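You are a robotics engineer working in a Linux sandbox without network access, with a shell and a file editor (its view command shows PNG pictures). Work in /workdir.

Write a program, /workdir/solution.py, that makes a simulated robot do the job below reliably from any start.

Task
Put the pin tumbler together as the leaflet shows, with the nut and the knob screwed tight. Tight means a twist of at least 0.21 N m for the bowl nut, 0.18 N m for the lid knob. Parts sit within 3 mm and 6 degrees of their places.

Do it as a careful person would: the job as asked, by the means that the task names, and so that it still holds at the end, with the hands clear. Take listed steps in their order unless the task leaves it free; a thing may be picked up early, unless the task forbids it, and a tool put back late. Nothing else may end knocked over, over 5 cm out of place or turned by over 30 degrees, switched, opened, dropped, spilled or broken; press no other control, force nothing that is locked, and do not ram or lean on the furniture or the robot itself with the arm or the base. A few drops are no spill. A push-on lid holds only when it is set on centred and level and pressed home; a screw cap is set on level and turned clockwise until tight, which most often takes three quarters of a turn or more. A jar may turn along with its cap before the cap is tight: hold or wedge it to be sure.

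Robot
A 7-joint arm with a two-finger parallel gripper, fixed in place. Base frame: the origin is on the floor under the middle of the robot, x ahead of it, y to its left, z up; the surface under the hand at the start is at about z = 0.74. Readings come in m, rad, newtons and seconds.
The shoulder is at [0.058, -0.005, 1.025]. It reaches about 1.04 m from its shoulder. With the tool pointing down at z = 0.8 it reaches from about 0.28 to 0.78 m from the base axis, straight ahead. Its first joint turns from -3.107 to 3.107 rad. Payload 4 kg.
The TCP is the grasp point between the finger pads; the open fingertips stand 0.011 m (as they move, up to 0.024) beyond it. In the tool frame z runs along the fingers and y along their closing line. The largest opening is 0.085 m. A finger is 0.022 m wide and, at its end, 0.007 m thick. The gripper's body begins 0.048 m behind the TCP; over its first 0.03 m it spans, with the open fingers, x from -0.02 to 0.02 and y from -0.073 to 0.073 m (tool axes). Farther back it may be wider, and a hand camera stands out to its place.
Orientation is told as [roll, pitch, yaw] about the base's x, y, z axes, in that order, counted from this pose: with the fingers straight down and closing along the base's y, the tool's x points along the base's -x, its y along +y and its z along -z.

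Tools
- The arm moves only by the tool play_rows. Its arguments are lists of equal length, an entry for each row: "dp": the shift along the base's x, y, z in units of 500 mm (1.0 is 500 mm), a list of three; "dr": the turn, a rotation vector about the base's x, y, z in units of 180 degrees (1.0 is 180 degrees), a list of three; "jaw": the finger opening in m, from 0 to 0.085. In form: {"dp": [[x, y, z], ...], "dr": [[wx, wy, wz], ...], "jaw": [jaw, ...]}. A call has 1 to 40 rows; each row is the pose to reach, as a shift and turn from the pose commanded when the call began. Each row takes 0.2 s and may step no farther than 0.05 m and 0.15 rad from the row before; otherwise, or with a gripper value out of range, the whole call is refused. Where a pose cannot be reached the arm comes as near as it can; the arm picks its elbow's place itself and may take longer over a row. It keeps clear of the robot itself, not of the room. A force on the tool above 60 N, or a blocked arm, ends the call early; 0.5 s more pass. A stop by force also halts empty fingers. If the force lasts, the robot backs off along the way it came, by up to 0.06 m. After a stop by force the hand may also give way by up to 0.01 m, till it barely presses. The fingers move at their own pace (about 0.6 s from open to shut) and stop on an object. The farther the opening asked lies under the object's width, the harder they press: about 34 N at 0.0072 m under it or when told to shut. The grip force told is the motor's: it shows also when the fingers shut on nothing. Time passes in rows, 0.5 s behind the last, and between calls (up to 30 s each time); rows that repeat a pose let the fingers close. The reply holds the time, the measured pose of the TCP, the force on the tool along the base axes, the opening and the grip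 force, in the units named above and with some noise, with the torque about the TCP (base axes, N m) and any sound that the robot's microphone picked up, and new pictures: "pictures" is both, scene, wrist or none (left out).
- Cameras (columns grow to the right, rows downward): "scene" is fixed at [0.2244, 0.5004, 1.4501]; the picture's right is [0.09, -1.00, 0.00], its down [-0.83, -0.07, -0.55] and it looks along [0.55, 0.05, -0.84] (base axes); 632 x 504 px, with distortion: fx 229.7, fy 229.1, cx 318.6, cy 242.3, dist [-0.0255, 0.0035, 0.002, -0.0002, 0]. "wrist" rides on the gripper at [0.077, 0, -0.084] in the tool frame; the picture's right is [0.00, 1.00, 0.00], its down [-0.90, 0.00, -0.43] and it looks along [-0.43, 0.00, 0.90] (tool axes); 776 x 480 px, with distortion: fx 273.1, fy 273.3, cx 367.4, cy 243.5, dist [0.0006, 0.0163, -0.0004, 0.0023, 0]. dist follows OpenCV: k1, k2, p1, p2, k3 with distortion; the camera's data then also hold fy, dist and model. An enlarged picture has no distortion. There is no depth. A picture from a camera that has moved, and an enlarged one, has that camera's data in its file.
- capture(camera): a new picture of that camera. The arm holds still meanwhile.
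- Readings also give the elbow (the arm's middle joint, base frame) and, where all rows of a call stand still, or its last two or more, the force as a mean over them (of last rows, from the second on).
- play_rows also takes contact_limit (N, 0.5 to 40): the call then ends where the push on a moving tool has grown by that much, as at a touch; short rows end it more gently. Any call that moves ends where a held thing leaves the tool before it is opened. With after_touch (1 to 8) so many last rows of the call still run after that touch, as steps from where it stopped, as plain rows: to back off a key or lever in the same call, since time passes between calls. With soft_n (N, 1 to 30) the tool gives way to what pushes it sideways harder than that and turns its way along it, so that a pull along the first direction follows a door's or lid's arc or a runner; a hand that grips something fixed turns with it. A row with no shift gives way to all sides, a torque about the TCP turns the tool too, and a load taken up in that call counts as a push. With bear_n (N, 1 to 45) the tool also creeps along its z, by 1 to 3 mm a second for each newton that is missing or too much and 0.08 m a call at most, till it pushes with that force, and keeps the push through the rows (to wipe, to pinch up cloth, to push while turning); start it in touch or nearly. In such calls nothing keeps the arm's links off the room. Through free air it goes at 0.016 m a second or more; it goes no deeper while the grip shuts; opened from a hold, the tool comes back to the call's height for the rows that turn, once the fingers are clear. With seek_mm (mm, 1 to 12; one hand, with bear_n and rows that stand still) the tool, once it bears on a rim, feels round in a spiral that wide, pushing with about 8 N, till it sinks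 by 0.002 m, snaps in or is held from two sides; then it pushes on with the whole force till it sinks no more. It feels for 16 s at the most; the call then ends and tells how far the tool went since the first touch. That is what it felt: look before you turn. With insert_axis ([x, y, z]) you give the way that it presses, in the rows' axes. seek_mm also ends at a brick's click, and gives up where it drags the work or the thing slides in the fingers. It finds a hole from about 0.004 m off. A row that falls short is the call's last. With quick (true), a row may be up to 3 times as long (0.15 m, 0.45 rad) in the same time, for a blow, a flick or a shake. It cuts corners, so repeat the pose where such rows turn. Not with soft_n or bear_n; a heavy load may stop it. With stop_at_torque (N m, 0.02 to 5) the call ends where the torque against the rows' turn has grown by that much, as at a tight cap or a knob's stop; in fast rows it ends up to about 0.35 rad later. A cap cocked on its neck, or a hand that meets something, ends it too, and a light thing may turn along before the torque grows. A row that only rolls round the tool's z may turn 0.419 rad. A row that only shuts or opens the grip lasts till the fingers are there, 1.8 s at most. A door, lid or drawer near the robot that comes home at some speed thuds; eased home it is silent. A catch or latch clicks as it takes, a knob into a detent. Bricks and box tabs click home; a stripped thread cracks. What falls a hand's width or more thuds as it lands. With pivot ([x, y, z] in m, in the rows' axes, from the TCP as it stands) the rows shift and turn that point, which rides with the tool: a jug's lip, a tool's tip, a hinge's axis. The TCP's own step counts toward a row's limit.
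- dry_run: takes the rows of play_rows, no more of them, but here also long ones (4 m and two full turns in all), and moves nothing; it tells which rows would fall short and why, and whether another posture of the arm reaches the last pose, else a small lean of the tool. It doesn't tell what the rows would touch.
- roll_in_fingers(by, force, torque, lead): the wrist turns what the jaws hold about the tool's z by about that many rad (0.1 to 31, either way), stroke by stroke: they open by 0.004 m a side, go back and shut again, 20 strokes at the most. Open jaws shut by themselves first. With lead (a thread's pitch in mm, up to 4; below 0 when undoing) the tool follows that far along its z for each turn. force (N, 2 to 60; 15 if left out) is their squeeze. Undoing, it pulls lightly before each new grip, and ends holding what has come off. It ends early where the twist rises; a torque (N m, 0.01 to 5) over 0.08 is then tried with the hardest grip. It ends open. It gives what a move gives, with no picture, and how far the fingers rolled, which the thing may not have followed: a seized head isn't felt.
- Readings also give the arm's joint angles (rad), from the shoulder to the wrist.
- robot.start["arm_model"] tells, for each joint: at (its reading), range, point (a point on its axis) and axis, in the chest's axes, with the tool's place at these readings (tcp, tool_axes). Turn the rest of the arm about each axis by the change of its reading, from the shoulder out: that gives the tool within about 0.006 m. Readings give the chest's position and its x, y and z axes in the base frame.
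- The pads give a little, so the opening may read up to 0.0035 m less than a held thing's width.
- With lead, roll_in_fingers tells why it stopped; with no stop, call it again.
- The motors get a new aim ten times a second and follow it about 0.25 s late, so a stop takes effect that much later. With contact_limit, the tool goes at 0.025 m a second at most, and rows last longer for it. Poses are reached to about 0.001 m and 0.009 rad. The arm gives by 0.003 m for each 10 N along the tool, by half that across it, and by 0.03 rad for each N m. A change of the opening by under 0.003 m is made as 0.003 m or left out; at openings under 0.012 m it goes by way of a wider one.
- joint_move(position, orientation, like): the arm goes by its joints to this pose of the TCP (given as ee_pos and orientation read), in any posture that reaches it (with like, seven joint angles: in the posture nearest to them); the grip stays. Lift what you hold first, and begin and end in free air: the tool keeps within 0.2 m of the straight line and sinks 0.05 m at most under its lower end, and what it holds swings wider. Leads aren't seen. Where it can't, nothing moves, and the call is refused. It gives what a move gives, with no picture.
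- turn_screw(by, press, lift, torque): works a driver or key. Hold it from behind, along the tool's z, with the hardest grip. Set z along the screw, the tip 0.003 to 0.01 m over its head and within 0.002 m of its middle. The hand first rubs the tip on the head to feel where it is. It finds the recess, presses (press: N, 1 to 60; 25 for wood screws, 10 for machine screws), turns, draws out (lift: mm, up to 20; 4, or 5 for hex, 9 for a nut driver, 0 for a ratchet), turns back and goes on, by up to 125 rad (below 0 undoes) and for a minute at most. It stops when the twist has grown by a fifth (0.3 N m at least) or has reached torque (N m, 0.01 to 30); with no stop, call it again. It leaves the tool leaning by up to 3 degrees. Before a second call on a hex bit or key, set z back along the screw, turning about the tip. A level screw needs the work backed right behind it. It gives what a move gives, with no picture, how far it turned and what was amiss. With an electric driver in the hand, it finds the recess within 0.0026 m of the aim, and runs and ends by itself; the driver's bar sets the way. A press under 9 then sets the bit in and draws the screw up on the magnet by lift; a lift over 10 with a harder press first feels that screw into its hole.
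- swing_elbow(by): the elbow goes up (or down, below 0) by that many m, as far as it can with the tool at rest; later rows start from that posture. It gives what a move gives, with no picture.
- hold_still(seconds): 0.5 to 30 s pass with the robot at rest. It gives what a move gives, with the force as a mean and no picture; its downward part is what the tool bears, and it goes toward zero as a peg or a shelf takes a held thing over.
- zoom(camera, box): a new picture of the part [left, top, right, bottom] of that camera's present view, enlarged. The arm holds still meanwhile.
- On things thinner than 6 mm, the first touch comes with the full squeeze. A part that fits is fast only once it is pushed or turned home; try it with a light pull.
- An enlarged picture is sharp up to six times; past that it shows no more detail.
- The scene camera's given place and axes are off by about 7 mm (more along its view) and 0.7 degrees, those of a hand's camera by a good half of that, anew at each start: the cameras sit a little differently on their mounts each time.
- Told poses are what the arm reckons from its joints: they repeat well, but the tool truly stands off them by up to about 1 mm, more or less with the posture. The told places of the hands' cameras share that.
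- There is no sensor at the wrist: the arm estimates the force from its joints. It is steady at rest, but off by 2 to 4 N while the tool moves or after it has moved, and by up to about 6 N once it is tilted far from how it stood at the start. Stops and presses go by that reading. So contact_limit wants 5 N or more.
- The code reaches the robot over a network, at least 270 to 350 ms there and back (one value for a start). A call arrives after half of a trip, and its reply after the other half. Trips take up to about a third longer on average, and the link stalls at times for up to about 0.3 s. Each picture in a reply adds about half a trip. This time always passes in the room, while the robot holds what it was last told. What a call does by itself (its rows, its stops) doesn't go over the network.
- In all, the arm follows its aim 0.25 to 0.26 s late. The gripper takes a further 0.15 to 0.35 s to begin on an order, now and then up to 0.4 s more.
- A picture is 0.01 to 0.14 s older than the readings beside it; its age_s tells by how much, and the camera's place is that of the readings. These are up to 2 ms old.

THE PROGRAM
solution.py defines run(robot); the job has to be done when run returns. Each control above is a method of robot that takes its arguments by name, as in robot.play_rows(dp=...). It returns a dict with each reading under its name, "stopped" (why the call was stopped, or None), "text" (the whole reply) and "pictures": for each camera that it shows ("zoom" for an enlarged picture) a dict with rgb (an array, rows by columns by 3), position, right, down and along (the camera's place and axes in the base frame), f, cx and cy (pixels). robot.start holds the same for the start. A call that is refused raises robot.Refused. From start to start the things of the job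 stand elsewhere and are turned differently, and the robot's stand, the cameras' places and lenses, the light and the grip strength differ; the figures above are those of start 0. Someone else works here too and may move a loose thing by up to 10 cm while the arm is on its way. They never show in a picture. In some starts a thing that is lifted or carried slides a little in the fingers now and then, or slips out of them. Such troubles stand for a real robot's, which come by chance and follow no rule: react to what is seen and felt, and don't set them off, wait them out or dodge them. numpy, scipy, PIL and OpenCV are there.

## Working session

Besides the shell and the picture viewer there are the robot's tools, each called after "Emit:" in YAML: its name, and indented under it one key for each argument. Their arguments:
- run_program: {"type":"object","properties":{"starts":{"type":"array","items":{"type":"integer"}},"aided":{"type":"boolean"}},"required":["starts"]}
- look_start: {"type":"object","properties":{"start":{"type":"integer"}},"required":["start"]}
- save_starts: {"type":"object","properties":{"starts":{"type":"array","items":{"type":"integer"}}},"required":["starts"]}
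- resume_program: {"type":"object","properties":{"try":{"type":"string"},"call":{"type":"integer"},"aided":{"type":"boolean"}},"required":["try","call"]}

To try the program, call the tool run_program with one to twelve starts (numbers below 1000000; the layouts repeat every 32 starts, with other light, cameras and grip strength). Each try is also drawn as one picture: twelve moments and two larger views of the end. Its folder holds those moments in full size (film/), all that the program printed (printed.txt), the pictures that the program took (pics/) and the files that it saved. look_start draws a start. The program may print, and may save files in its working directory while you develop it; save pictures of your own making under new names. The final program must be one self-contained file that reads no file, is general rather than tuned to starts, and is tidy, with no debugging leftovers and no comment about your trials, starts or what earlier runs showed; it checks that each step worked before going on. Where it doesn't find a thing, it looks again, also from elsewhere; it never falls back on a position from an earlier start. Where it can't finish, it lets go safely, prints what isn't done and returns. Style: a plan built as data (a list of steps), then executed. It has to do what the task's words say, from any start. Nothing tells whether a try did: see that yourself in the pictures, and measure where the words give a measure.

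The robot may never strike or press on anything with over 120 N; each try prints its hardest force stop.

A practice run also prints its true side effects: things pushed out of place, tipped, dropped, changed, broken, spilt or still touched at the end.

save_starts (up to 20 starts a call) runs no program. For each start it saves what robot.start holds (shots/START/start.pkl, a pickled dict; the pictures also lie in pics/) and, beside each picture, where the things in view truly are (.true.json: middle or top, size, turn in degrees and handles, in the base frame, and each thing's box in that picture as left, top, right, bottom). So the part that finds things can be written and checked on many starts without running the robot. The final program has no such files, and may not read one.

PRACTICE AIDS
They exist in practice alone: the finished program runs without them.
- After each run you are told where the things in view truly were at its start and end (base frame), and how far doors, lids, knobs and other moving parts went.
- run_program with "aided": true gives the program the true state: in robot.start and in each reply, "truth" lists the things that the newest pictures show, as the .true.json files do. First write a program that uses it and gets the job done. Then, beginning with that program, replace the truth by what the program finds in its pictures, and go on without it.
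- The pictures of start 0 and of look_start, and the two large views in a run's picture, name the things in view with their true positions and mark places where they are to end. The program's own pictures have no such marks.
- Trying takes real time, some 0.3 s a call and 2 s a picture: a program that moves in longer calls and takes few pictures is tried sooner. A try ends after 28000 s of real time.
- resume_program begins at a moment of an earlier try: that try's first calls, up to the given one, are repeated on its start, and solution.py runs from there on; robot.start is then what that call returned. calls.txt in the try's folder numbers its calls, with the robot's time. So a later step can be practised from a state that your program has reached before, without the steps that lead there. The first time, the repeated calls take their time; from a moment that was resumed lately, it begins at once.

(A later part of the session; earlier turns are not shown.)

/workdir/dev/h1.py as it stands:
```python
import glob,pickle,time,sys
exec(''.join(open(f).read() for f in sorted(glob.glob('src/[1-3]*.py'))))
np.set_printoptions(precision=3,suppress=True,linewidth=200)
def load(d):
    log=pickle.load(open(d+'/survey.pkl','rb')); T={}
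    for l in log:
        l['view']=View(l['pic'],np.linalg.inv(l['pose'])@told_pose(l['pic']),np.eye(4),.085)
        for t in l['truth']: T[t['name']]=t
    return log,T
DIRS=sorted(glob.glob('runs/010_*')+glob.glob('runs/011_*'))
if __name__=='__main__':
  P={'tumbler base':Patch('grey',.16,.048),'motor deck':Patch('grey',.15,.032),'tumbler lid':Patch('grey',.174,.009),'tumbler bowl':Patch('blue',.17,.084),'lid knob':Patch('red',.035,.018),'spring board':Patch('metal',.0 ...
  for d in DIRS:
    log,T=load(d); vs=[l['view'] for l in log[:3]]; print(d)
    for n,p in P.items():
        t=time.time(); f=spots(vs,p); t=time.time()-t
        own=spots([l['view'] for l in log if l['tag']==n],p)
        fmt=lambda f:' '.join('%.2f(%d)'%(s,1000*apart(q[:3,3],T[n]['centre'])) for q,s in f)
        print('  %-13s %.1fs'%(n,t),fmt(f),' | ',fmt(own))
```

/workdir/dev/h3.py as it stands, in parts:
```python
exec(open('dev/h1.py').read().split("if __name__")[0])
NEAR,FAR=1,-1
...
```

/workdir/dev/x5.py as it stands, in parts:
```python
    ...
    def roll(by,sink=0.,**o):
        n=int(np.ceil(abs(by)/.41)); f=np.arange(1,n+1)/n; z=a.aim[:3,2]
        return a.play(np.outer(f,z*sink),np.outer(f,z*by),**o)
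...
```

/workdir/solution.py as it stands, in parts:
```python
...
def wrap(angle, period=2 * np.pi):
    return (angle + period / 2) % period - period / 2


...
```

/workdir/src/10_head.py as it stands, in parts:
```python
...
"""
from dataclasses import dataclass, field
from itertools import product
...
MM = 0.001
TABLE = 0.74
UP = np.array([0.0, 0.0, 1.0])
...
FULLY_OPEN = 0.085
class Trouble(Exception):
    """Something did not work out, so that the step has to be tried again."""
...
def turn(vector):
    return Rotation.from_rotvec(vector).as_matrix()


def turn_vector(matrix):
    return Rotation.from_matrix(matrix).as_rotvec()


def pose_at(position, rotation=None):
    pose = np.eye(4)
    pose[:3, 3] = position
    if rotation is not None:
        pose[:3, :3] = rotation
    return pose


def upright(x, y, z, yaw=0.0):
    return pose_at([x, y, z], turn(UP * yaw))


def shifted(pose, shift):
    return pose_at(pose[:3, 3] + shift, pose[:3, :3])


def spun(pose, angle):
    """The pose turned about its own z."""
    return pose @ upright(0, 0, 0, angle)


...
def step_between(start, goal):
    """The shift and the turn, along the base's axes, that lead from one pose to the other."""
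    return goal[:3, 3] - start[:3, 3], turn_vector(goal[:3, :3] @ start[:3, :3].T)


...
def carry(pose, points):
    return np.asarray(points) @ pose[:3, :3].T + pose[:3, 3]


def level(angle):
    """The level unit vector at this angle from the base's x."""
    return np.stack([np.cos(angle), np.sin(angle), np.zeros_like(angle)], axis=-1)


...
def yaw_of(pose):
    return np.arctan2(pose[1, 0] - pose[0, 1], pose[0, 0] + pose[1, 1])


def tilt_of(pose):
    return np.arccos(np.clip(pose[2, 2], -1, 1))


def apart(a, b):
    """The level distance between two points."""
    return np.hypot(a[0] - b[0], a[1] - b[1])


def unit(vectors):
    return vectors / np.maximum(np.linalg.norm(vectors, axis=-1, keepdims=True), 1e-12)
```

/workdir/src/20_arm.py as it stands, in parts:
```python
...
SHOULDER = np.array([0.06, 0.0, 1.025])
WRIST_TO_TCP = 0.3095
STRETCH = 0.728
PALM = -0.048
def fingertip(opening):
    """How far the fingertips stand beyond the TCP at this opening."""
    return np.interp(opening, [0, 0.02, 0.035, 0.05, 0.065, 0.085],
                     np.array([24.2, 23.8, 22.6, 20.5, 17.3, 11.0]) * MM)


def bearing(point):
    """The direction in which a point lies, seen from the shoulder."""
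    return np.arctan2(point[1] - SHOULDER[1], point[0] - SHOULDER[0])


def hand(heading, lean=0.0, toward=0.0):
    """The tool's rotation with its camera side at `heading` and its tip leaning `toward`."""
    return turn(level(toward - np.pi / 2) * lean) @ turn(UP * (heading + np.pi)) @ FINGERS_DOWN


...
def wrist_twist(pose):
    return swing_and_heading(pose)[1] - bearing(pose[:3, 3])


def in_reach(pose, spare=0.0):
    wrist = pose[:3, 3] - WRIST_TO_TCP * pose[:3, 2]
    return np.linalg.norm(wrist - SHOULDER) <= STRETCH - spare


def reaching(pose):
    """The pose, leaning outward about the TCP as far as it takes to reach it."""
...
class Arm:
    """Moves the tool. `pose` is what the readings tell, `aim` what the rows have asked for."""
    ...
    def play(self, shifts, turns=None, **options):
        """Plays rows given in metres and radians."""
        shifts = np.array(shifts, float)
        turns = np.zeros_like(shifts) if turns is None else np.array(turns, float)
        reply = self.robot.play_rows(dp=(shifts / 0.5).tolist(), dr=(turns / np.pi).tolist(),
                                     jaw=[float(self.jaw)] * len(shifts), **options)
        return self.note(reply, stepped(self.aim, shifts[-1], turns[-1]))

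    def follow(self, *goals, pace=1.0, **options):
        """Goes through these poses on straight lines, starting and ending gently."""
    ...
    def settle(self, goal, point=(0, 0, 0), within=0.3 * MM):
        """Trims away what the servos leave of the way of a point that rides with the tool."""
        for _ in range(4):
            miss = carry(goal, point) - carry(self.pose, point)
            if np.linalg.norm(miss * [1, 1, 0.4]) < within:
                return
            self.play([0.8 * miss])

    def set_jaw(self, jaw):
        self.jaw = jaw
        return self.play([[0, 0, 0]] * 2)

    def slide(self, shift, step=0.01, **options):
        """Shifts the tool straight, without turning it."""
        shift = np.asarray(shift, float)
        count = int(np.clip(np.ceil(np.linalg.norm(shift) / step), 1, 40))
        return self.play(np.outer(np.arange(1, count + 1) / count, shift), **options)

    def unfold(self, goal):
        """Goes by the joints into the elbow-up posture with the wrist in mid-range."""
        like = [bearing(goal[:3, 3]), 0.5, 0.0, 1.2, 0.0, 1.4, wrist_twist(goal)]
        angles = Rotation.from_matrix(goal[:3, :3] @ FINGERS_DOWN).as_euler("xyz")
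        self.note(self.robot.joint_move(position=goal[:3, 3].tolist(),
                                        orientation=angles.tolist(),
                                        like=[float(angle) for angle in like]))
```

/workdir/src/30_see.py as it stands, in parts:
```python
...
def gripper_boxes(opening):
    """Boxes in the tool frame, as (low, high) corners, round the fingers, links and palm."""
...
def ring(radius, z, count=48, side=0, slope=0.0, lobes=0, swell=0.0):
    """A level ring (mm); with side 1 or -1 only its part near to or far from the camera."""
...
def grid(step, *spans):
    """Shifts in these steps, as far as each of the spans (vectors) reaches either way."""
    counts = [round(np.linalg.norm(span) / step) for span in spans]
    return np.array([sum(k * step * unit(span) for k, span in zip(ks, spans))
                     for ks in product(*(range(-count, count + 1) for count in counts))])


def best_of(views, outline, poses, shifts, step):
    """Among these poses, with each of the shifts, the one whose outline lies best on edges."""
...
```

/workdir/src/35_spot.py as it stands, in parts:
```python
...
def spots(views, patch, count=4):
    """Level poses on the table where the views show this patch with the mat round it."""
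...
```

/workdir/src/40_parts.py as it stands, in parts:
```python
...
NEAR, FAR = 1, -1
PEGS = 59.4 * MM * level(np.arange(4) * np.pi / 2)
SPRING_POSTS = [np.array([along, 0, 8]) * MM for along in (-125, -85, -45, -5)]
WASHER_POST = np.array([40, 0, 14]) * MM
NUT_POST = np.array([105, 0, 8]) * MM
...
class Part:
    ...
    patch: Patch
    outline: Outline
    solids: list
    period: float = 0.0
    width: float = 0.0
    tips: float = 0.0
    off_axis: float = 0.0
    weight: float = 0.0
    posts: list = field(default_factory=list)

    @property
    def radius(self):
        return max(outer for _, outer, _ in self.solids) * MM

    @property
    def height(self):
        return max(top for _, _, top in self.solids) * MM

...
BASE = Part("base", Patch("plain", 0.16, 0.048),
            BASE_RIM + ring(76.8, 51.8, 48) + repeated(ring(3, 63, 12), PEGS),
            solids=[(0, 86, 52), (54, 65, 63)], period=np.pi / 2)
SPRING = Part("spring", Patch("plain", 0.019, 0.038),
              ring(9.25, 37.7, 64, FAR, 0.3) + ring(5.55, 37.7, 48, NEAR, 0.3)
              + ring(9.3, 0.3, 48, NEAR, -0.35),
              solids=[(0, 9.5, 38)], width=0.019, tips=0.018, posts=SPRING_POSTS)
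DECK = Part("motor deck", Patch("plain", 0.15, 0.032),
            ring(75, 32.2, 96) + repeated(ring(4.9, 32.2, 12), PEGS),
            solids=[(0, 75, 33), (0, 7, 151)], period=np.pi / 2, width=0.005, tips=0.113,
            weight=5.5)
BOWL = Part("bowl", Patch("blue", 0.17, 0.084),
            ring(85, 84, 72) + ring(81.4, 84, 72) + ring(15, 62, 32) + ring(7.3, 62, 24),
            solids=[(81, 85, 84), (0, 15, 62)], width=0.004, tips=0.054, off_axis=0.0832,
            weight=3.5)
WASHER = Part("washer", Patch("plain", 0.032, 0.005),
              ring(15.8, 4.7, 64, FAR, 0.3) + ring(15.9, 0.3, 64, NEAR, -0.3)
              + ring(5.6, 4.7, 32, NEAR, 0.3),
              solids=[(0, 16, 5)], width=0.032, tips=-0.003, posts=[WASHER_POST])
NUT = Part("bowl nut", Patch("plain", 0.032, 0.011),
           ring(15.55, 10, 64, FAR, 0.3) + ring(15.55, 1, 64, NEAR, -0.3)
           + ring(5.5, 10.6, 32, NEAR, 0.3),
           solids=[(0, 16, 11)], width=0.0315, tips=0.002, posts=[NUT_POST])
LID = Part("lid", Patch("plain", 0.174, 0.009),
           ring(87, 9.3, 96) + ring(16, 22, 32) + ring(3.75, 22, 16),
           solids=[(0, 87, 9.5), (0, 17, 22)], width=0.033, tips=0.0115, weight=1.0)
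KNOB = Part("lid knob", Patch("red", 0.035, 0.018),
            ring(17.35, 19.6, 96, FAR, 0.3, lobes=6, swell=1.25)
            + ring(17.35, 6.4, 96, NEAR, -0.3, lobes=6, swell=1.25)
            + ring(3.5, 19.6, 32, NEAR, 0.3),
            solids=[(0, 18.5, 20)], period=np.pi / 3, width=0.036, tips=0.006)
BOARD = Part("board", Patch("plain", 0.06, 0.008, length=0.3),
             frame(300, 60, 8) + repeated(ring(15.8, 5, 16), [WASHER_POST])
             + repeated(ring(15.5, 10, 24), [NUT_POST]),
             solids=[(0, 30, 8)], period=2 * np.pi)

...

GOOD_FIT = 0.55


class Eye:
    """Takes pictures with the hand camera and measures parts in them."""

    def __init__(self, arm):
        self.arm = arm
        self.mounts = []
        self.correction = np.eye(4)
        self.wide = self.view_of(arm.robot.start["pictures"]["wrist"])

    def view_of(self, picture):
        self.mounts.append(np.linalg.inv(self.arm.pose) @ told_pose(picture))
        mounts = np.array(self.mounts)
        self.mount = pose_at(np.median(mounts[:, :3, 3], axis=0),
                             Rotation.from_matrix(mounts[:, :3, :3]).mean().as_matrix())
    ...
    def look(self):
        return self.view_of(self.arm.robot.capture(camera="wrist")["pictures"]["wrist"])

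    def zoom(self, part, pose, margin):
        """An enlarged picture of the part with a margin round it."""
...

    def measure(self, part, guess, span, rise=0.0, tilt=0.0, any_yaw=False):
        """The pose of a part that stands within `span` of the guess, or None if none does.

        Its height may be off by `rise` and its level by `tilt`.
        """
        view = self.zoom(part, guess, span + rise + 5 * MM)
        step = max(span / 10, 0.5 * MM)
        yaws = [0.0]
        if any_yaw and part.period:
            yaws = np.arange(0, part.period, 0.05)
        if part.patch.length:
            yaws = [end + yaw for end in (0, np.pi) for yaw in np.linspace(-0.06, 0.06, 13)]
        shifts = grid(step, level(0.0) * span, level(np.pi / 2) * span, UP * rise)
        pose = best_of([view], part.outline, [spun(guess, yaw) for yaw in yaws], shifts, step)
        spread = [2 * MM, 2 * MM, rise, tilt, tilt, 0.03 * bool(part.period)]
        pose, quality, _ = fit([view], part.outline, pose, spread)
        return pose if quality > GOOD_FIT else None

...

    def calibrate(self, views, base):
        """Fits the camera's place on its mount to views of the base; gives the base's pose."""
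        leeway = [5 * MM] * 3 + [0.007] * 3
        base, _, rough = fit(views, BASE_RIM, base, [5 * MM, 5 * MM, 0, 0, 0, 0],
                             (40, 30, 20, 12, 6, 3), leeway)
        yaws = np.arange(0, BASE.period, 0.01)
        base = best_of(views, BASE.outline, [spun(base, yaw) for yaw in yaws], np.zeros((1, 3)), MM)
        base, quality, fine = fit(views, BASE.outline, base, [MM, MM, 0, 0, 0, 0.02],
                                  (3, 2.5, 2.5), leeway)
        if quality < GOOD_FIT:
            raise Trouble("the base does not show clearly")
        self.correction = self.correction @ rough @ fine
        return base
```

View /workdir/pics/b.png

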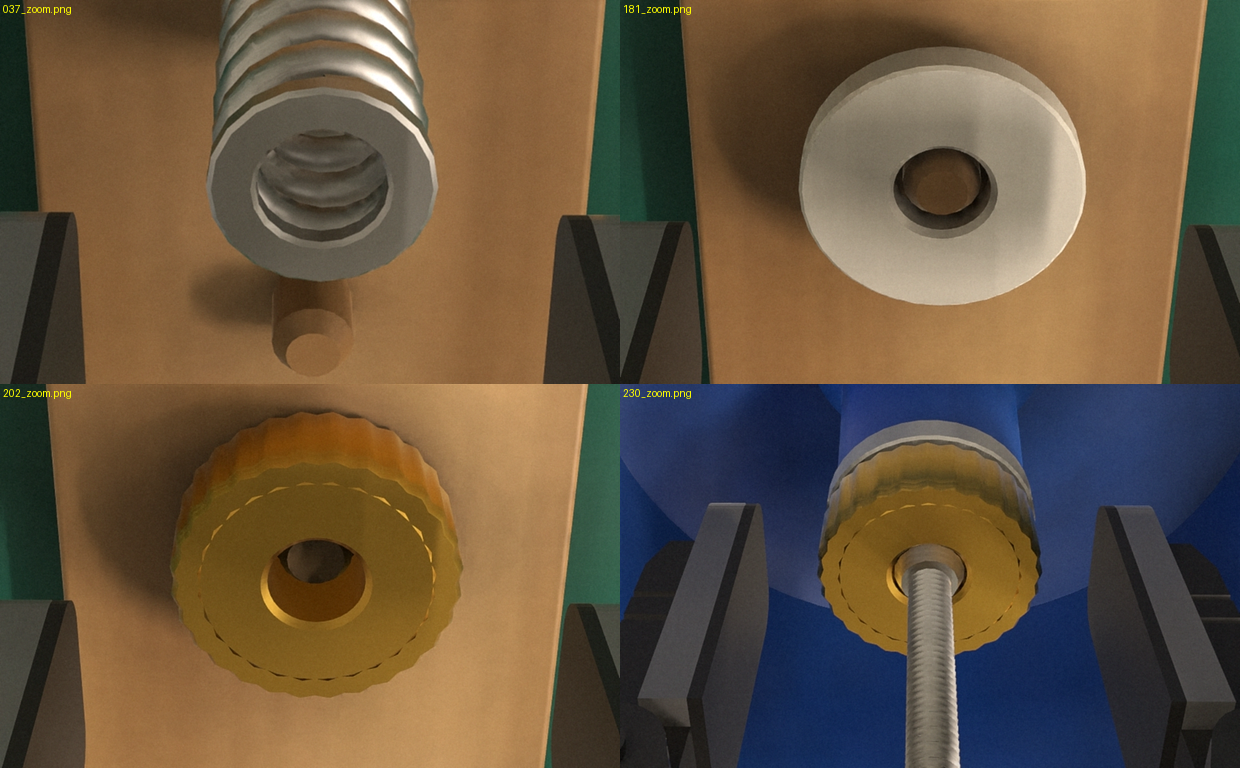

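```bash
cd /workdir && python3 - <<'E'
import re
p='src/40_parts.py'; s=open(p).read()
s=s.replace('''              ring(15.8, 4.7, 64, FAR, 0.3) + ring(15.9, 0.3, 64, NEAR, -0.3)
              + ring(5.6, 4.7, 32, NEAR, 0.3),''','''              ring(15.85, 4.85, 64, FAR, 0.3) + ring(15.85, 0.3, 64, NEAR, -0.3)
              + ring(5.6, 4.85, 32, NEAR, 0.3),''')
s=s.replace('''           ring(15.55, 10, 64, FAR, 0.3) + ring(15.55, 1, 64, NEAR, -0.3)
           + ring(5.5, 10.6, 32, NEAR, 0.3),''','''           ring(15.75, 10.5, 64, FAR, 0.3) + ring(15.75, 1, 64, NEAR, -0.3)
           + ring(5.5, 10.5, 32, NEAR, 0.3),''')
s=s.replace(', posts=SPRING_POSTS)',')').replace(', posts=[WASHER_POST])',')').replace(', posts=[NUT_POST])',')')
s=s.replace('''    posts: list = field(default_factory=list)
''','')
s=s.replace('''             solids=[(0, 30, 8)], period=2 * np.pi)''','''             solids=[(0, 30, 8), (0, 4, 22)], period=np.pi)''')
a=s.index('    def measure(self'); b=s.index('    def calibrate')
s=s[:a]+'''    def measure(self, part, guess, span, rise=0.0):
        """The pose of a part that stands within `span` of the guess, or None if none does.

        Its height may be off by `rise`.
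        """
        view = self.zoom(part, guess, span + rise + 5 * MM)
        step = max(span / 10, 0.5 * MM)
        yaws = np.linspace(-0.08, 0.08, 17) if part.patch.length else [0.0]
        shifts = grid(step, level(0.0) * span, level(np.pi / 2) * span, UP * rise)
        pose = best_of([view], part.outline, [spun(guess, yaw) for yaw in yaws], shifts, step)
        return snapped(view, part, pose, [span, span, rise, 0, 0])

    def measure_held(self, part, held):
        """The part's pose in the tool frame, allowing for a slide or a swing in the fingers."""
        view = self.zoom(part, self.arm.pose @ held, 0.015)
        pads = pose_at([0, 0, fingertip(part.width) - 0.008])
        swings = [view.tool @ pads @ pose_at(np.zeros(3), turn([0, swing, 0]))
                  @ np.linalg.inv(pads) @ held for swing in np.linspace(-0.2, 0.2, 21)]
        across, closing, along = view.tool[:3, :3].T
        shifts = grid(0.7 * MM, across * 4 * MM, closing * 1.4 * MM, along * 8 * MM)
        pose = best_of([view], part.outline, swings, shifts, 0.7 * MM)
        pose = snapped(view, part, pose, [2 * MM, 2 * MM, 3 * MM, 0.05, 0.05])
        return None if pose is None else np.linalg.inv(view.tool) @ pose

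'''+s[b:]
s=s.replace('''GOOD_FIT = 0.55

''','''GOOD_FIT = 0.55


def best_spin(views, part, pose):
    yaws = np.linspace(-part.period / 2, part.period / 2, 80, endpoint=False)
    return best_of(views, part.outline, [spun(pose, yaw) for yaw in yaws], np.zeros((1, 3)), MM)


def snapped(view, part, pose, spread):
    """The pose near this one at which the part's outline lies on edges, or None."""
    if part.period:
        pose = best_spin([view], part, fit([view], part.outline, pose, [*spread, 0], (6, 4))[0])
    pose, quality, _ = fit([view], part.outline, pose, [*spread, 0.03 * bool(part.period)])
    return pose if quality > GOOD_FIT else None

''')
s=s.replace('''        yaws = np.arange(0, BASE.period, 0.01)
        base = best_of(views, BASE.outline, [spun(base, yaw) for yaw in yaws], np.zeros((1, 3)), MM)
        base, quality, fine = fit(views, BASE.outline, base, [MM, MM, 0, 0, 0, 0.02],
                                  (3, 2.5, 2.5), leeway)''','''        base, quality, fine = fit(views, BASE.outline, best_spin(views, BASE, base),
                                  [MM, MM, 0, 0, 0, 0.02], (3, 2.5, 2.5), leeway)''')
s=s.replace('''             solids=[(0, 30, 8), (0, 4, 22)], period=np.pi)''','''             solids=[(0, 30, 8), (0, 4, 22)], period=2 * np.pi)''')
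open(p,'w').write(s)
p='src/10_head.py'; s=open(p).read()
s=s.replace('import dataclass, field','import dataclass')
open(p,'w').write(s)
p='src/20_arm.py'; s=open(p).read()
s=s.replace('''WRIST_TO_TCP = 0.3095
''','''UPPER_ARM, FOREARM, WRIST_TO_TCP = 0.4208, 0.3143, 0.3095
''')
s=s.replace('''def in_reach(pose, spare=0.0):
    wrist = pose[:3, 3] - WRIST_TO_TCP * pose[:3, 2]
    return np.linalg.norm(wrist - SHOULDER) <= STRETCH - spare
''','''def to_wrist(pose):
    """The vector from the shoulder to the wrist."""
    return pose[:3, 3] - WRIST_TO_TCP * pose[:3, 2] - SHOULDER


def in_reach(pose):
    return np.linalg.norm(to_wrist(pose)) <= STRETCH


def wrist_bend(pose):
    """The angle between forearm and tool with the elbow up. A straight wrist moves badly."""
    span = min(np.linalg.norm(to_wrist(pose)), STRETCH)
    droop = np.arccos((span ** 2 + FOREARM ** 2 - UPPER_ARM ** 2) / (2 * span * FOREARM))
    forearm = turn(unit(np.cross(UP, to_wrist(pose))) * droop) @ unit(to_wrist(pose))
    return np.arccos(np.clip(forearm @ pose[:3, 2], -1, 1))


def drawn_in(pose, radius):
    """The pose, shifted toward the robot till it is within this distance of the shoulder."""
    beyond = max(apart(pose[:3, 3], SHOULDER) - radius, 0)
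    return shifted(pose, -level(bearing(pose[:3, 3])) * beyond)
''')
s=s.replace('''    def unfold(self, goal):''','''    def roll(self, by, torque, lead):
        """Turns what stands between the jaws; tells whether the twist has stopped that."""
        reply = self.note(self.robot.roll_in_fingers(by=float(by), force=20, torque=torque,
                                                     lead=float(np.copysign(lead, by))))
        self.jaw = self.opening
        return "rose to the torque" in reply["text"] or "turns too hard" in reply["text"]

    def raise_elbow(self):
        if abs(self.reply["joint angles"][2]) > 0.7:
            self.note(self.robot.swing_elbow(by=0.2))

    def unfold(self, goal):''')
open(p,'w').write(s)
E
cat > src/50_grip.py <<'E'
# ---------------------------------------------------------------- choosing grips

TWISTS = np.linspace(-2.4, 2.4, 49)
LEANS = np.arange(0, 0.85, 0.05)
PAD_HALF_WIDTH = 0.011
BODY = (np.array([-0.045, -0.045, -0.25]), np.array([0.045, 0.045, -0.078]))
CAMERA = (np.array([0.04, -0.03, -0.11]), np.array([0.10, 0.03, -0.065]))


@dataclass(eq=False)
class Thing:
    """A part, the board's post that it stands on, if any, and where it was last seen."""
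    part: Part
    post: np.ndarray = None
    pose: np.ndarray = None

    @property
    def position(self):
        return self.pose[:3, 3]

    def tubes(self):
        """Its solids, as rows of x, y, inner radius, outer radius and top."""
        stretch = max(self.part.patch.length - self.part.patch.width, 0) / 2
        return [(x, y, inner * MM, outer * MM, z + top * MM)
                for x, y, z in carry(self.pose, grid(0.02, level(0.0) * stretch))
                for inner, outer, top in self.part.solids]


def hand_points(opening):
    shares = np.array(list(product(np.linspace(0, 1, 4), repeat=3)))
    return np.vstack([low + shares * (high - low)
                      for low, high in (*gripper_boxes(opening), BODY, CAMERA)])


def clearance(points, tubes):
    """The least distance between the points and those tubes that stand up among them."""
    x, y, inner, outer, top = tubes[tubes[:, 4] > points[:, 2].min()].T[..., None]
    radial = np.hypot(points[:, 0] - x, points[:, 1] - y)
    beside = np.maximum(np.maximum(inner - radial, radial - outer), 0)
    return np.hypot(beside, np.maximum(points[:, 2] - top, 0)).min(initial=1.0)


def grip_on(thing, pose, twist, lean=0.0, side=0):
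    """The tool's pose for holding the thing, with the tip leaning toward the camera's side."""
    part, heading = thing.part, bearing(pose[:3, 3]) + twist
    rotation = hand(heading, lean, heading)
    across, closing, along = rotation.T
    tips = max(part.tips, part.height - 0.034 * np.cos(lean) + 0.010 * np.sin(lean))
    if thing.post is None:
        tips = max(tips, MM)
    behind = max(5 * MM, PAD_HALF_WIDTH * np.cos(lean) * (1 - np.sin(lean)))
    corner = pose[:3, 3] + UP * tips - level(heading) * behind + closing * side * part.off_axis
    return pose_at(corner + PAD_HALF_WIDTH * across - fingertip(part.width) * along, rotation)


def over(part, grip):
    """The grip, raised till the fingertips are above the part."""
    return shifted(grip, UP * (part.height - part.tips + 0.012))


def choose_grip(thing, goal, tubes):
    """The grip that clears the tubes and reaches both thing and goal with the least lean."""
    sides = (1, -1) if thing.part.off_axis else (0,)
    points = hand_points(thing.part.jaw)
    leans = [lean for lean in LEANS
             if any(in_reach(shifted(grip_on(thing, goal, twist, lean, side), UP * 0.005))
                    for twist in TWISTS for side in sides)]
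    options = []
    for twist, side in product(TWISTS, sides):
        for lean in leans:
            grip = grip_on(thing, thing.pose, twist, lean, side)
            if in_reach(over(thing.part, grip)):
                tight = max(0.015 - clearance(carry(grip, points), tubes), 0) / 0.015
                options.append((4 * lean + 0.15 * abs(twist) + 6 * tight ** 2, grip))
                break
    if not options:
        raise Trouble(f"the {thing.part.name} is out of reach")
    return min(options, key=lambda option: option[0])[1]


def choose_yaw(goal, held, period):
    """The goal, turned by a whole number of periods, at which the arm holds the part best."""
    def strain(pose):
        tool = pose @ np.linalg.inv(held)
        beyond = max(np.linalg.norm(to_wrist(tool)) - STRETCH + 0.004, 0)
        return abs(wrist_twist(tool)) + 500 * beyond + 10 * max(0.5 - wrist_bend(tool), 0)

    return min((spun(goal, yaw) for yaw in np.arange(0, 2 * np.pi, period or 0.1)), key=strain)


E
cat > src/60_job.py <<'E'
# ---------------------------------------------------------------- the job

def outward(radius, degrees):
    return SHOULDER + radius * level(np.radians(degrees))


SURVEY = [outward(0.55, degrees) for degrees in (8, 38, 68)]
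FURTHER_LOOKS = [outward(0.8, 65), outward(0.8, 15), outward(0.55, -22), outward(0.55, 98)]
CAMERA_HEIGHT = 1.14
TRAVEL_RADIUS = 0.65
HEADROOM = 0.02
TRIES = 4


@dataclass
class Seat:
    """Where a part belongs, from the middle of the base's underside.

    The part is lined up at the height `entry` and comes to rest `thread` above its place,
    which is as far as it is then screwed down, by `lead` (mm) a turn, till it holds `torque`.
    """
    place: np.ndarray
    entry: float
    keyed: bool = False
    thread: float = 0.0
    lead: float = 0.0
    torque: float = 0.0


class Job:
    """Keeps track of the things and does the plan's steps. A step that fails raises Trouble."""

    def __init__(self, robot):
        self.arm = Arm(robot)
        self.eye = Eye(self.arm)
        self.things = {part.name: Thing(part) for part in (BASE, BOARD, DECK, BOWL, LID, KNOB)}
        self.things.update({f"spring {number}": Thing(SPRING, post)
                            for number, post in enumerate(SPRING_POSTS, 1)})
        self.things.update(washer=Thing(WASHER, WASHER_POST), nut=Thing(NUT, NUT_POST))
        self.overview = []
        self.load = None
        self.held = None

    # ------------------------------------------------------------ moving

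    def others(self, thing):
        return [other for other in self.things.values()
                if other is not thing and other.pose is not None]

    def tubes(self, besides):
        return np.array([tube for other in self.others(besides)
                         for tube in other.tubes()]).reshape(-1, 5)

    def check_hold(self):
        if self.load and self.arm.opening < self.load.part.width / 2:
            thing, self.load = self.load, None
            thing.pose = upright(*(self.arm.pose @ self.held)[:2, 3], TABLE)
            raise Trouble(f"the {thing.part.name} has slipped out of the fingers")

    def go(self, *goals, **options):
        stopped = self.arm.follow(*goals, **options)["stopped"]
        self.check_hold()
        if stopped:
            raise Trouble(f"the arm was held up: {stopped}")

    def hang(self, tool):
        """How far the hand, or what it holds, reaches below the TCP."""
        points = hand_points(0.0)
        if self.load:
            part = self.load.part
            points = np.vstack([points, carry(self.held, ring(part.radius / MM, 0).points)])
        return tool[2, 3] - carry(tool, points)[:, 2].min()

    def travel(self, goal):
        """Rises, crosses over all that stands near the way, and stops above the goal.

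        The way keeps to the robot's side of the table, in front of the leaflet.
        """
        start = self.arm.aim
        route = [start, drawn_in(start, TRAVEL_RADIUS), drawn_in(goal, TRAVEL_RADIUS), goal]
        track = np.vstack([np.linspace(a[:2, 3], b[:2, 3], 12) for a, b in zip(route, route[1:])])
        x, y, _, outer, top = self.tubes(self.load).T
        gaps = np.hypot(track[:, :1] - x, track[:, 1:] - y).min(axis=0) - outer
        width = 0.14 + (self.load.part.radius + self.load.part.off_axis if self.load else 0)
        floor = top[gaps < width].max(initial=TABLE) + HEADROOM
        route = [reaching(shifted(pose, UP * max(floor + self.hang(pose) - pose[2, 3], 0)))
                 for pose in route]
        if route[0][2, 3] > start[2, 3] + 2 * MM:
            self.go(*[reaching(shifted(start, UP * share * (route[0][2, 3] - start[2, 3])))
                      for share in (0.25, 0.5, 1)], pace=0.8)
        self.go(*route[1:], pace=0.8 if self.load else 1.0)

    def hover(self, goal):
        self.travel(goal)
        if np.linalg.norm(goal[:3, 3] - self.arm.position) > MM:
            self.go(goal)

    # ------------------------------------------------------------ finding

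    def lookout(self, point):
        """The tool's pose from which the camera looks straight down at this point."""
        rotation = hand(bearing(point), 0.44, bearing(point))
        camera = drawn_in(upright(point[0], point[1], CAMERA_HEIGHT), 0.8)[:3, 3]
        return pose_at(camera - rotation @ self.eye.mount[:3, 3], rotation)

    def look_down_at(self, point):
        self.hover(self.lookout(point))
        return self.eye.look()

    def survey(self):
        self.arm.unfold(self.lookout(SURVEY[0]))
        self.overview = [self.look_down_at(point) for point in SURVEY]

    def guesses(self, thing):
        """Poses at which the thing may stand, the likeliest first, looking round as needed."""
        patch = thing.part.patch
        if thing.pose is None:
            yield from spots(self.overview, patch)
        else:
            yield from spots([self.look_down_at(thing.position)], patch)
        for point in FURTHER_LOOKS + SURVEY:
            yield from spots([self.look_down_at(point)], patch)

    def find(self, thing):
        part = thing.part
        self.arm.jaw = FULLY_OPEN
        for guess in self.guesses(thing):
            if any(apart(guess[:3, 3], other.position) < 0.7 * min(part.radius, other.part.radius)
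                   for other in self.others(thing)):
                continue
            self.hover(self.lookout(guess[:3, 3]))
            pose = self.eye.measure(part, guess, min(0.03, part.radius))
            if pose is not None:
                thing.pose, thing.post = pose, None
                for rider in self.things.values():
                    if part is BOARD and rider.post is not None:
                        rider.pose = pose @ pose_at(rider.post)
                return
        raise Trouble(f"the {part.name} is nowhere to be seen")

    def calibrate(self, base):
        views = []
        for twist, height in ((0, 0.15), (-2, 0.15), (0, 0.23), (2, 0.15)):
            rotation = hand(bearing(base.position) + twist)
            self.hover(reaching(pose_at(base.position + UP * height, rotation)))
            views.append(self.eye.zoom(BASE, base.pose, 0.02))
        base.pose = self.eye.calibrate(views, base.pose)
        for view in self.overview:
            view.pose = view.told @ self.eye.correction

    # ------------------------------------------------------------ picking up

    def approach(self, thing, goal):
        """Brings the open hand over the thing and gives the grip, as seen from there."""
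        part = thing.part
        for attempt in range(TRIES):
            grip = choose_grip(thing, goal, self.tubes(thing))
            self.arm.jaw = part.jaw
            self.hover(over(part, grip))
            pose = self.eye.measure(part, thing.pose, 6 * MM)
            if pose is not None:
                grip = shifted(grip, pose[:3, 3] - thing.position)
                thing.pose = pose
                return grip
            self.find(self.things["board"] if thing.post is not None and not attempt else thing)
        raise Trouble(f"the {part.name} is not where it seemed to be")

    def close_round(self, part, grip):
        """Lowers the open fingers round the part, feeling for anything in their way."""
        self.arm.play([(grip[:3, 3] - self.arm.position) * [1, 1, 0]])
        if self.arm.slide(grip[:3, 3] - self.arm.position, contact_limit=12)["stopped"]:
            raise Trouble(f"the fingers do not get round the {part.name}")
        self.arm.settle(grip, within=0.6 * MM)

    def pick(self, thing, goal):
        part = thing.part
        self.close_round(part, self.approach(thing, goal))
        self.arm.set_jaw(0.0)
        if not 0.5 * part.width < self.arm.opening < part.width + 4 * MM:
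            self.arm.set_jaw(part.jaw)
            raise Trouble(f"the fingers have missed the {part.name}")
        self.load, self.held = thing, np.linalg.inv(self.arm.pose) @ thing.pose
        thing.post = None

    # ------------------------------------------------------------ putting on

    def seat_pose(self, seat):
        return self.things["base"].pose @ pose_at(seat.place)

    def see_held(self):
        """Measures anew how the load sits in the fingers, and gives its pose."""
        held = self.eye.measure_held(self.load.part, self.held)
        if held is None:
            self.arm.set_jaw(0.0)
            self.check_hold()
            raise Trouble(f"the {self.load.part.name} is not in the fingers as it should be")
        self.held = held
        return self.arm.pose @ held

    def line_up(self, goal, keyed):
        """Brings the load down to the goal, and holds it there upright."""
        for _ in range(TRIES):
            pose = self.see_held()
            if not keyed:
                goal = spun(goal, yaw_of(pose) - yaw_of(goal))
            shift, twist = step_between(pose, goal)
            if np.linalg.norm(shift) > 2 * MM or np.linalg.norm(twist) > 0.03:
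                raised = shifted(goal, UP * max(-shift[2], 0))
                self.go(*[reaching(stage @ np.linalg.inv(self.held)) for stage in (raised, goal)],
                        pace=0.5)
            self.arm.settle(goal @ np.linalg.inv(self.held), self.held[:3, 3])
            if np.linalg.norm(shift) <= 2 * MM and np.linalg.norm(twist) <= 0.03:
                return
        raise Trouble(f"the {self.load.part.name} does not keep its place in the fingers")

    def lower(self, height):
        """Lowers the load till it bears; tells whether it has come down to this height."""
        for push in (6, 10):
            gap = (self.arm.pose @ self.held)[2, 3] - height
            self.arm.slide(-UP * (gap + 4 * MM), 4 * MM, contact_limit=push + self.load.part.weight)
            self.check_hold()
            if self.see_held()[2, 3] - height < 2.5 * MM:
                return True
        return False

    def let_go(self):
        thing, self.load = self.load, None
        thing.pose = self.arm.pose @ self.held
        self.arm.set_jaw(thing.part.jaw)
        self.go(reaching(over(thing.part, self.arm.aim)), pace=0.5)

    def put(self, thing, seat):
        part, rest = thing.part, shifted(self.seat_pose(seat), UP * seat.thread)
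        entry = shifted(rest, UP * (TABLE + seat.entry - rest[2, 3]))
        if self.load is not thing:
            self.pick(thing, entry)
        entry = choose_yaw(entry, self.held, part.period * seat.keyed)
        self.travel(entry @ np.linalg.inv(self.held))
        self.line_up(entry, seat.keyed)
        if not self.lower(rest[2, 3]):
            raise Trouble(f"the {part.name} does not go down to its place")
        self.let_go()
        pose = self.eye.measure(part, pose_at(rest[:3, 3], entry[:3, :3]), 4 * MM)
        if pose is None or apart(pose[:3, 3], rest[:3, 3]) > 3 * MM:
            raise Trouble(f"the {part.name} has not come to rest in its place")
        thing.pose = pose

    # ------------------------------------------------------------ screwing down

    def tighten(self, thing, seat):
        part, home = thing.part, self.seat_pose(seat)
        self.arm.jaw = part.jaw
        grip = grip_on(thing, thing.pose, 0.0)
        self.hover(reaching(over(part, grip)))
        self.go(shifted(grip, UP * (part.height - part.tips)))
        self.close_round(part, grip)
        stops = 0
        for _ in range(12):
            gap = thing.position[2] - home[2, 3]
            firm = self.arm.roll(np.clip(2 * np.pi * gap / MM / seat.lead + 4, 4, 30),
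                                 seat.torque + 0.21, seat.lead)
            self.arm.raise_elbow()
            twist = np.clip(wrist_twist(self.arm.pose), -2.8, 2.8)
            guess = shifted(thing.pose, UP * (self.arm.position[2] - grip[2, 3]))
            pose = self.eye.measure(part, guess, 0.0, rise=4 * MM)
            if pose is None:
                raise Trouble(f"the {part.name} is no longer on the rod")
            thing.pose = pose
            seated = pose[2, 3] - home[2, 3] < 1.5 * MM
            stops = stops + 1 if firm and seated else 0
            if stops == 2:
                return
            if firm and not seated:
                self.arm.roll(-4, seat.torque + 0.21, seat.lead)
                self.arm.set_jaw(part.jaw)
            grip = grip_on(thing, thing.pose, twist)
            self.go(grip)
        raise Trouble(f"the {part.name} does not come tight")

    def stand_clear(self):
        self.hover(self.lookout(SURVEY[1]))


# ---------------------------------------------------------------- the plan

def on_rod(height, **thread):
    return Seat(UP * height, entry=0.215, **thread)


NUT_SEAT = on_rod(0.159, thread=8.5 * MM, lead=1.5, torque=0.21)
KNOB_SEAT = on_rod(0.192, thread=3 * MM, lead=1.0, torque=0.18)

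PLAN = [
    (Job.survey,),
    (Job.find, "base"),
    (Job.calibrate, "base"),
    *[(Job.find, name) for name in ("motor deck", "bowl", "lid", "lid knob", "board")],
    *[(Job.put, f"spring {number}", Seat(peg + UP * 0.050, entry=0.067))
      for number, peg in enumerate(PEGS, 1)],
    (Job.put, "motor deck", Seat(UP * 0.060, entry=0.085, keyed=True)),
    (Job.put, "bowl", on_rod(0.092)),
    (Job.put, "washer", on_rod(0.154)),
    (Job.put, "nut", NUT_SEAT),
    (Job.tighten, "nut", NUT_SEAT),
    (Job.put, "lid", on_rod(0.170)),
    (Job.put, "lid knob", KNOB_SEAT),
    (Job.tighten, "lid knob", KNOB_SEAT),
    (Job.stand_clear,),
]


def title(step):
    return " ".join([step[0].__name__.replace("_", " "), *step[1:2]])


def attempt(job, step):
    """Does a step, trying again after trouble; tells whether it is done."""
    action, *details = step
    for _ in range(TRIES):
        try:
            action(job, *[job.things[name] for name in details[:1]], *details[1:])
            return True
        except (Trouble, job.arm.robot.Refused) as trouble:
            print(f"{title(step)}: {trouble}")
    return False


def run(robot):
    job = Job(robot)
    for number, step in enumerate(PLAN):
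        if not attempt(job, step):
            print("Not done:", ", ".join(map(title, PLAN[number:])))
            return
    print("The pin tumbler is put together.")
E
cat > dev/log.py <<'E'


# ======================= dev logging
import time as _time, pickle
np.set_printoptions(precision=2,suppress=True,linewidth=220)
LOG=open('log.txt','w'); STATE={}
def say(*a):
    r=STATE['arm'].reply if 'arm' in STATE else {}
    print('%6.1f'%r.get('time_s',0),*a,file=LOG); LOG.flush()
def fmt(p):
    return 'None' if p is None else '%s yaw %.0f tilt %.1f'%(p[:3,3]*1000,np.degrees(yaw_of(p)),np.degrees(tilt_of(p)))
_note=Arm.note
def note(self,reply,aim=None):
    STATE['arm']=self
    before=getattr(self,'pose',None); r=_note(self,reply,aim)
    extra=[l for l in reply['text'].split('\n') if not any(l.startswith(k) for k in ('time_s','ee_pos','orientation','wrist_force','torque','opening','grip_force','joint','elbow','chest','mean force'))]
    miss='' if aim is None else 'miss %s %.1f'%(step_between(aim,self.pose)[0]*1000,np.degrees(np.linalg.norm(step_between(aim,self.pose)[1])))
    say('   arm',(self.position*1000).round(1),'lean %.0f tw %.1f'%(np.degrees(np.pi-tilt_of(self.pose)),wrist_twist(self.pose)),'F',reply['wrist_force'],'op %.1f'%(self.opening*1000),'q',np.array(reply['joint angles'])[[2,4,5,6]],miss,' | '.join(e[:150] for e in extra))
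    return r
Arm.note=note
_fit=fit
def fit(views,*a,**k):
    r=_fit(views,*a,**k); STATE['q']=r[1]; return r
_view_of=Eye.view_of
def view_of(self,picture):
    STATE['pics']=STATE.get('pics',-1)+1; return _view_of(self,picture)
Eye.view_of=view_of
_measure=Eye.measure
def measure(self,part,guess,*a,**k):
    t=_time.process_time(); p=_measure(self,part,guess,*a,**k)
    say(' measure #%d'%STATE['pics'],part.name,'q %.2f'%STATE['q'],fmt(p),'off',None if p is None else (p-guess)[:3,3]*1000,'cpu %.1f'%(_time.process_time()-t)); return p
Eye.measure=measure
_mh=Eye.measure_held
def measure_held(self,part,held,*a,**k):
    t=_time.process_time(); h=_mh(self,part,held,*a,**k)
    say(' held #%d'%STATE['pics'],part.name,'q %.2f'%STATE['q'],None if h is None else '%s change(tool) %s %s'%(fmt(self.arm.pose@h),step_between(held,h)[0]*1000,np.degrees(step_between(held,h)[1])),'cpu %.1f'%(_time.process_time()-t)); return h
Eye.measure_held=measure_held
_cal=Eye.calibrate
def calibrate(self,views,base):
    p=_cal(self,views,base); say(' calibrated q %.2f'%STATE['q'],fmt(p),self.correction[:3,3]*1000,np.degrees(turn_vector(self.correction[:3,:3]))); say('CORR',self.correction.round(6).tolist(),self.mount.round(6).tolist()); return p
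Eye.calibrate=calibrate
_attempt=attempt
def attempt(job,step):
    say('STEP',title(step)); return _attempt(job,step)
_T=Trouble.__init__
def _ti(self,*a): _T(self,*a); say('TROUBLE',*a)
Trouble.__init__=_ti
E
cat > dev/sim.py <<'E'
# offline check of the grip planner on the known layouts
import glob,sys
exec(open('dev/h1.py').read().split("if __name__")[0].replace('[1-3]*','[1-6]*'))
NAMES={'base':'tumbler base','board':'spring board','motor deck':'motor deck','bowl':'tumbler bowl','lid':'tumbler lid','lid knob':'lid knob'}
for d in DIRS:
    log,T=load(d)
    if 'tumbler bowl' not in T: T['tumbler bowl']=dict(centre=[.52,.80],yaw=0)
    job=Job.__new__(Job)
    job.things={p.name:Thing(p) for p in (BASE,BOARD,DECK,BOWL,LID,KNOB)}
    for n,t in NAMES.items(): job.things[n].pose=upright(*T[t]['centre'][:2],TABLE,np.radians(T[t]['yaw']+(45 if n in('base','motor deck') else 0)))
    b=job.things['board'].pose
    for n,p,q in [(f'spring {k+1}',SPRING,SPRING_POSTS[k]) for k in range(4)]+[('washer',WASHER,WASHER_POST),('nut',NUT,NUT_POST)]: job.things[n]=Thing(p,q,b@pose_at(q))
    out=[]; t0=time.time()
    for st in PLAN:
        if st[0] is Job.put:
            th,seat=job.things[st[1]],st[2]; rest=job.seat_pose(seat); entry=shifted(rest,UP*(TABLE+seat.entry-rest[2,3]))
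            g=choose_grip(th,entry,job.tubes(th)); c=clearance(carry(g,hand_points(th.part.jaw)),job.tubes(th))
            held=np.linalg.inv(g)@th.pose; e=choose_yaw(entry,held,th.part.period*seat.keyed); tool=e@np.linalg.inv(held)
            if st[1] not in('spring 2','spring 3'): out.append('%s L%.0f t%.1f c%.0f>t%.1f b%.0f%s'%(st[1][-4:],np.degrees(np.pi-tilt_of(g)),wrist_twist(g),min(c*1000,99),wrist_twist(tool),np.degrees(wrist_bend(tool)),'' if in_reach(tool) else ' FAR'))
            th.pose=rest; th.post=None
    print(d[9:],'r%.2f'%apart(job.things['base'].position,SHOULDER),' | '.join(out),'%.1fs'%(time.time()-t0))
E
python3 dev/sim.py
```

```text
start1 r0.61 ng 1 L0 t-1.1 c15>t0.0 b72 | ng 4 L0 t0.0 c99>t-0.0 b59 | deck L0 t0.0 c99>t0.1 b81 | bowl L0 t1.0 c99>t-0.0 b92 | sher L0 t-0.8 c16>t0.0 b83 | nut L0 t-0.6 c14>t0.0 b84 | lid L3 t-0.0 c80>t-0.0 b80 | knob L0 t0.0 c24>t0.0 b84 0.3s
start2 r0.56 ng 1 L0 t-1.0 c16>t0.0 b64 | ng 4 L0 t0.0 c99>t0.0 b53 | deck L0 t-0.0 c99>t-0.7 b75 | bowl L0 t-0.4 c99>t-0.0 b85 | sher L0 t-0.6 c15>t0.0 b76 | nut L0 t-0.5 c15>t0.0 b77 | lid L0 t0.0 c99>t-0.0 b78 | knob L9 t-0.0 c99>t0.0 b63 0.3s
start3 r0.56 ng 1 L0 t-1.1 c15>t0.0 b63 | ng 4 L0 t0.0 c99>t-0.0 b52 | deck L0 t0.0 c99>t0.7 b74 | bowl L17 t-0.3 c99>t-0.0 b57 | sher L0 t-0.7 c15>t-0.0 b76 | nut L0 t-0.6 c15>t-0.0 b77 | lid L0 t0.0 c99>t-0.0 b78 | knob L0 t0.0 c99>t0.0 b77 0.3s
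start4 r0.61 ng 1 L0 t-0.7 c16>t0.0 b74 | ng 4 L0 t0.0 c99>t-0.0 b60 | deck L0 t-0.0 c99>t0.3 b82 | bowl L0 t-0.4 c99>t-0.0 b93 | sher L0 t-0.4 c15>t0.0 b83 | nut L0 t-0.3 c14>t-0.0 b84 | lid L0 t0.0 c92>t0.0 b86 | knob L14 t-0.0 c99>t-0.0 b59 0.3s
start5 r0.61 ng 1 L0 t1.4 c15>t-0.0 b72 | ng 4 L0 t0.0 c88>t-0.0 b59 | deck L0 t-0.0 c99>t-0.2 b81 | bowl L17 t-0.4 c99>t0.0 b61 | sher L0 t-0.9 c15>t-0.0 b83 | nut L0 t-0.8 c15>t-0.0 b84 | lid L0 t0.0 c84>t-0.0 b85 | knob L0 t0.0 c77>t0.0 b84 0.3s
start6 r0.66 ng 1 L0 t-1.0 c16>t0.0 b85 | ng 4 L0 t0.0 c99>t-0.0 b66 | deck L0 t0.0 c99>t0.1 b91 | bowl L0 t0.1 c36>t-0.1 b103 | sher L0 t-0.7 c16>t0.0 b93 | nut L0 t-0.6 c16>t0.0 b94 | lid L6 t0.0 c76>t-0.0 b83 | knob L23 t0.0 c99>t0.0 b48 0.4s
start10 r0.56 ng 1 L0 t-0.9 c16>t0.0 b65 | ng 4 L0 t0.0 c99>t-0.0 b54 | deck L0 t0.0 c99>t-0.0 b75 | bowl L0 t0.1 c99>t-0.0 b85 | sher L0 t-0.6 c16>t0.0 b76 | nut L0 t-0.5 c15>t0.0 b77 | lid L0 t-0.0 c81>t0.0 b79 | knob L6 t0.0 c99>t0.0 b68 0.3s
start11 r0.56 ng 1 L0 t-0.8 c16>t0.0 b65 | ng 4 L0 t-0.0 c99>t-0.0 b54 | deck L0 t0.0 c99>t0.4 b75 | bowl L0 t0.1 c99>t-0.0 b85 | sher L0 t-0.5 c16>t0.0 b76 | nut L0 t-0.4 c15>t0.0 b77 | lid L0 t0.0 c71>t-0.0 b79 | knob L0 t0.0 c33>t-0.0 b78 0.3s
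start12 r0.67 ng 1 L3 t-0.9 c16>t0.0 b83 | ng 4 L0 t0.0 c70>t-0.0 b70 | deck L0 t-0.0 c99>t0.7 b95 | bowl L0 t0.5 c99>t0.2 b105 | sher L0 t-0.6 c15>t0.0 b97 | nut L0 t-0.5 c15>t0.0 b98 | lid L20 t0.0 c57>t-0.0 b56 | knob L11 t0.0 c83>t-0.0 b72 0.4s
start13 r0.66 ng 1 L0 t-0.9 c15>t-0.0 b88 | ng 4 L0 t-0.0 c99>t0.0 b68 | deck L0 t0.0 c99>t-0.4 b93 | bowl L34 t-0.3 c99>t-0.0 b35 | sher L0 t-0.6 c15>t-0.0 b94 | nut L0 t-0.5 c14>t-0.0 b95 | lid L3 t0.0 c74>t-0.0 b90 | knob L9 t0.0 c73>t-0.0 b76 0.4s
start14 r0.62 ng 1 L0 t-0.7 c15>t0.0 b76 | ng 4 L0 t-0.0 c99>t0.0 b62 | deck L0 t0.0 c99>t-0.2 b84 | bowl L0 t0.1 c68>t-0.0 b94 | sher L0 t-0.5 c16>t-0.0 b85 | nut L0 t-0.4 c15>t0.0 b86 | lid L0 t-0.0 c56>t-0.0 b87 | knob L20 t0.0 c99>t0.0 b50 0.3s
start15 r0.56 ng 1 L0 t-1.1 c15>t-0.0 b64 | ng 4 L0 t0.0 c92>t0.0 b53 | deck L0 t0.0 c99>t0.5 b75 | bowl L0 t0.1 c36>t-0.0 b85 | sher L0 t-0.7 c15>t0.0 b76 | nut L0 t-0.6 c15>t0.0 b77 | lid L0 t-0.0 c47>t0.0 b78 | knob L0 t-0.0 c99>t-0.0 b77 0.2s
start7 r0.62 ng 1 L0 t-0.9 c15>t0.0 b76 | ng 4 L0 t0.0 c99>t-0.0 b62 | deck L0 t0.0 c99>t0.4 b83 | bowl L0 t0.1 c55>t0.0 b95 | sher L0 t-0.6 c15>t0.0 b85 | nut L0 t-0.5 c15>t0.0 b86 | lid L6 t0.0 c99>t0.0 b76 | knob L26 t0.0 c99>t-0.0 b39 0.3s
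start8 r0.66 ng 1 L0 t-1.0 c15>t0.0 b88 | ng 4 L0 t0.0 c90>t-0.0 b68 | deck L0 t0.0 c99>t0.4 b93 | bowl L0 t0.3 c99>t0.2 b102 | sher L0 t-0.7 c15>t0.0 b94 | nut L0 t-0.6 c15>t0.0 b95 | lid L11 t0.0 c68>t0.0 b71 | knob L17 t0.0 c99>t0.0 b59 0.3s
start9 r0.66 ng 1 L0 t-0.9 c16>t-0.0 b88 | ng 4 L0 t0.0 c99>t0.0 b68 | deck L0 t0.0 c99>t0.4 b93 | bowl L0 t-0.4 c99>t-0.1 b103 | sher L0 t-0.6 c16>t-0.0 b94 | nut L0 t-0.5 c15>t0.0 b95 | lid L17 t0.0 c99>t-0.0 b60 | knob L6 t0.0 c51>t0.0 b82 0.4s
```

```bash
cd /workdir && cat > dev/x7.py <<'E'
import os
_run=run
def run(robot):
    print(os.getcwd())
    job=Job(robot)
    for step in PLAN[:8]: attempt(job,step)
    a=job.arm; base=job.things['base']; out=bearing(base.position)
    # is the base fixed? push on its near side with shut fingers
    a.jaw=0.
    side=out+np.pi/2
    g=pose_at(base.position+level(side)*.105+UP*.05,hand(side+np.pi if abs(wrap(side+np.pi-out))<2 else side))
    job.hover(shifted(g,UP*.05)); a.slide(-UP*.045,contact_limit=8)
    a.slide(-level(side)*.04,contact_limit=35); print(a.reply['text'])
    a.slide(level(side)*.03); a.slide(UP*.1)
    job.find(base)
E
cat src/*.py dev/log.py dev/x7.py > solution.py && python3 -c "import ast;ast.parse(open('solution.py').read())"
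```

```text
(no output)
```

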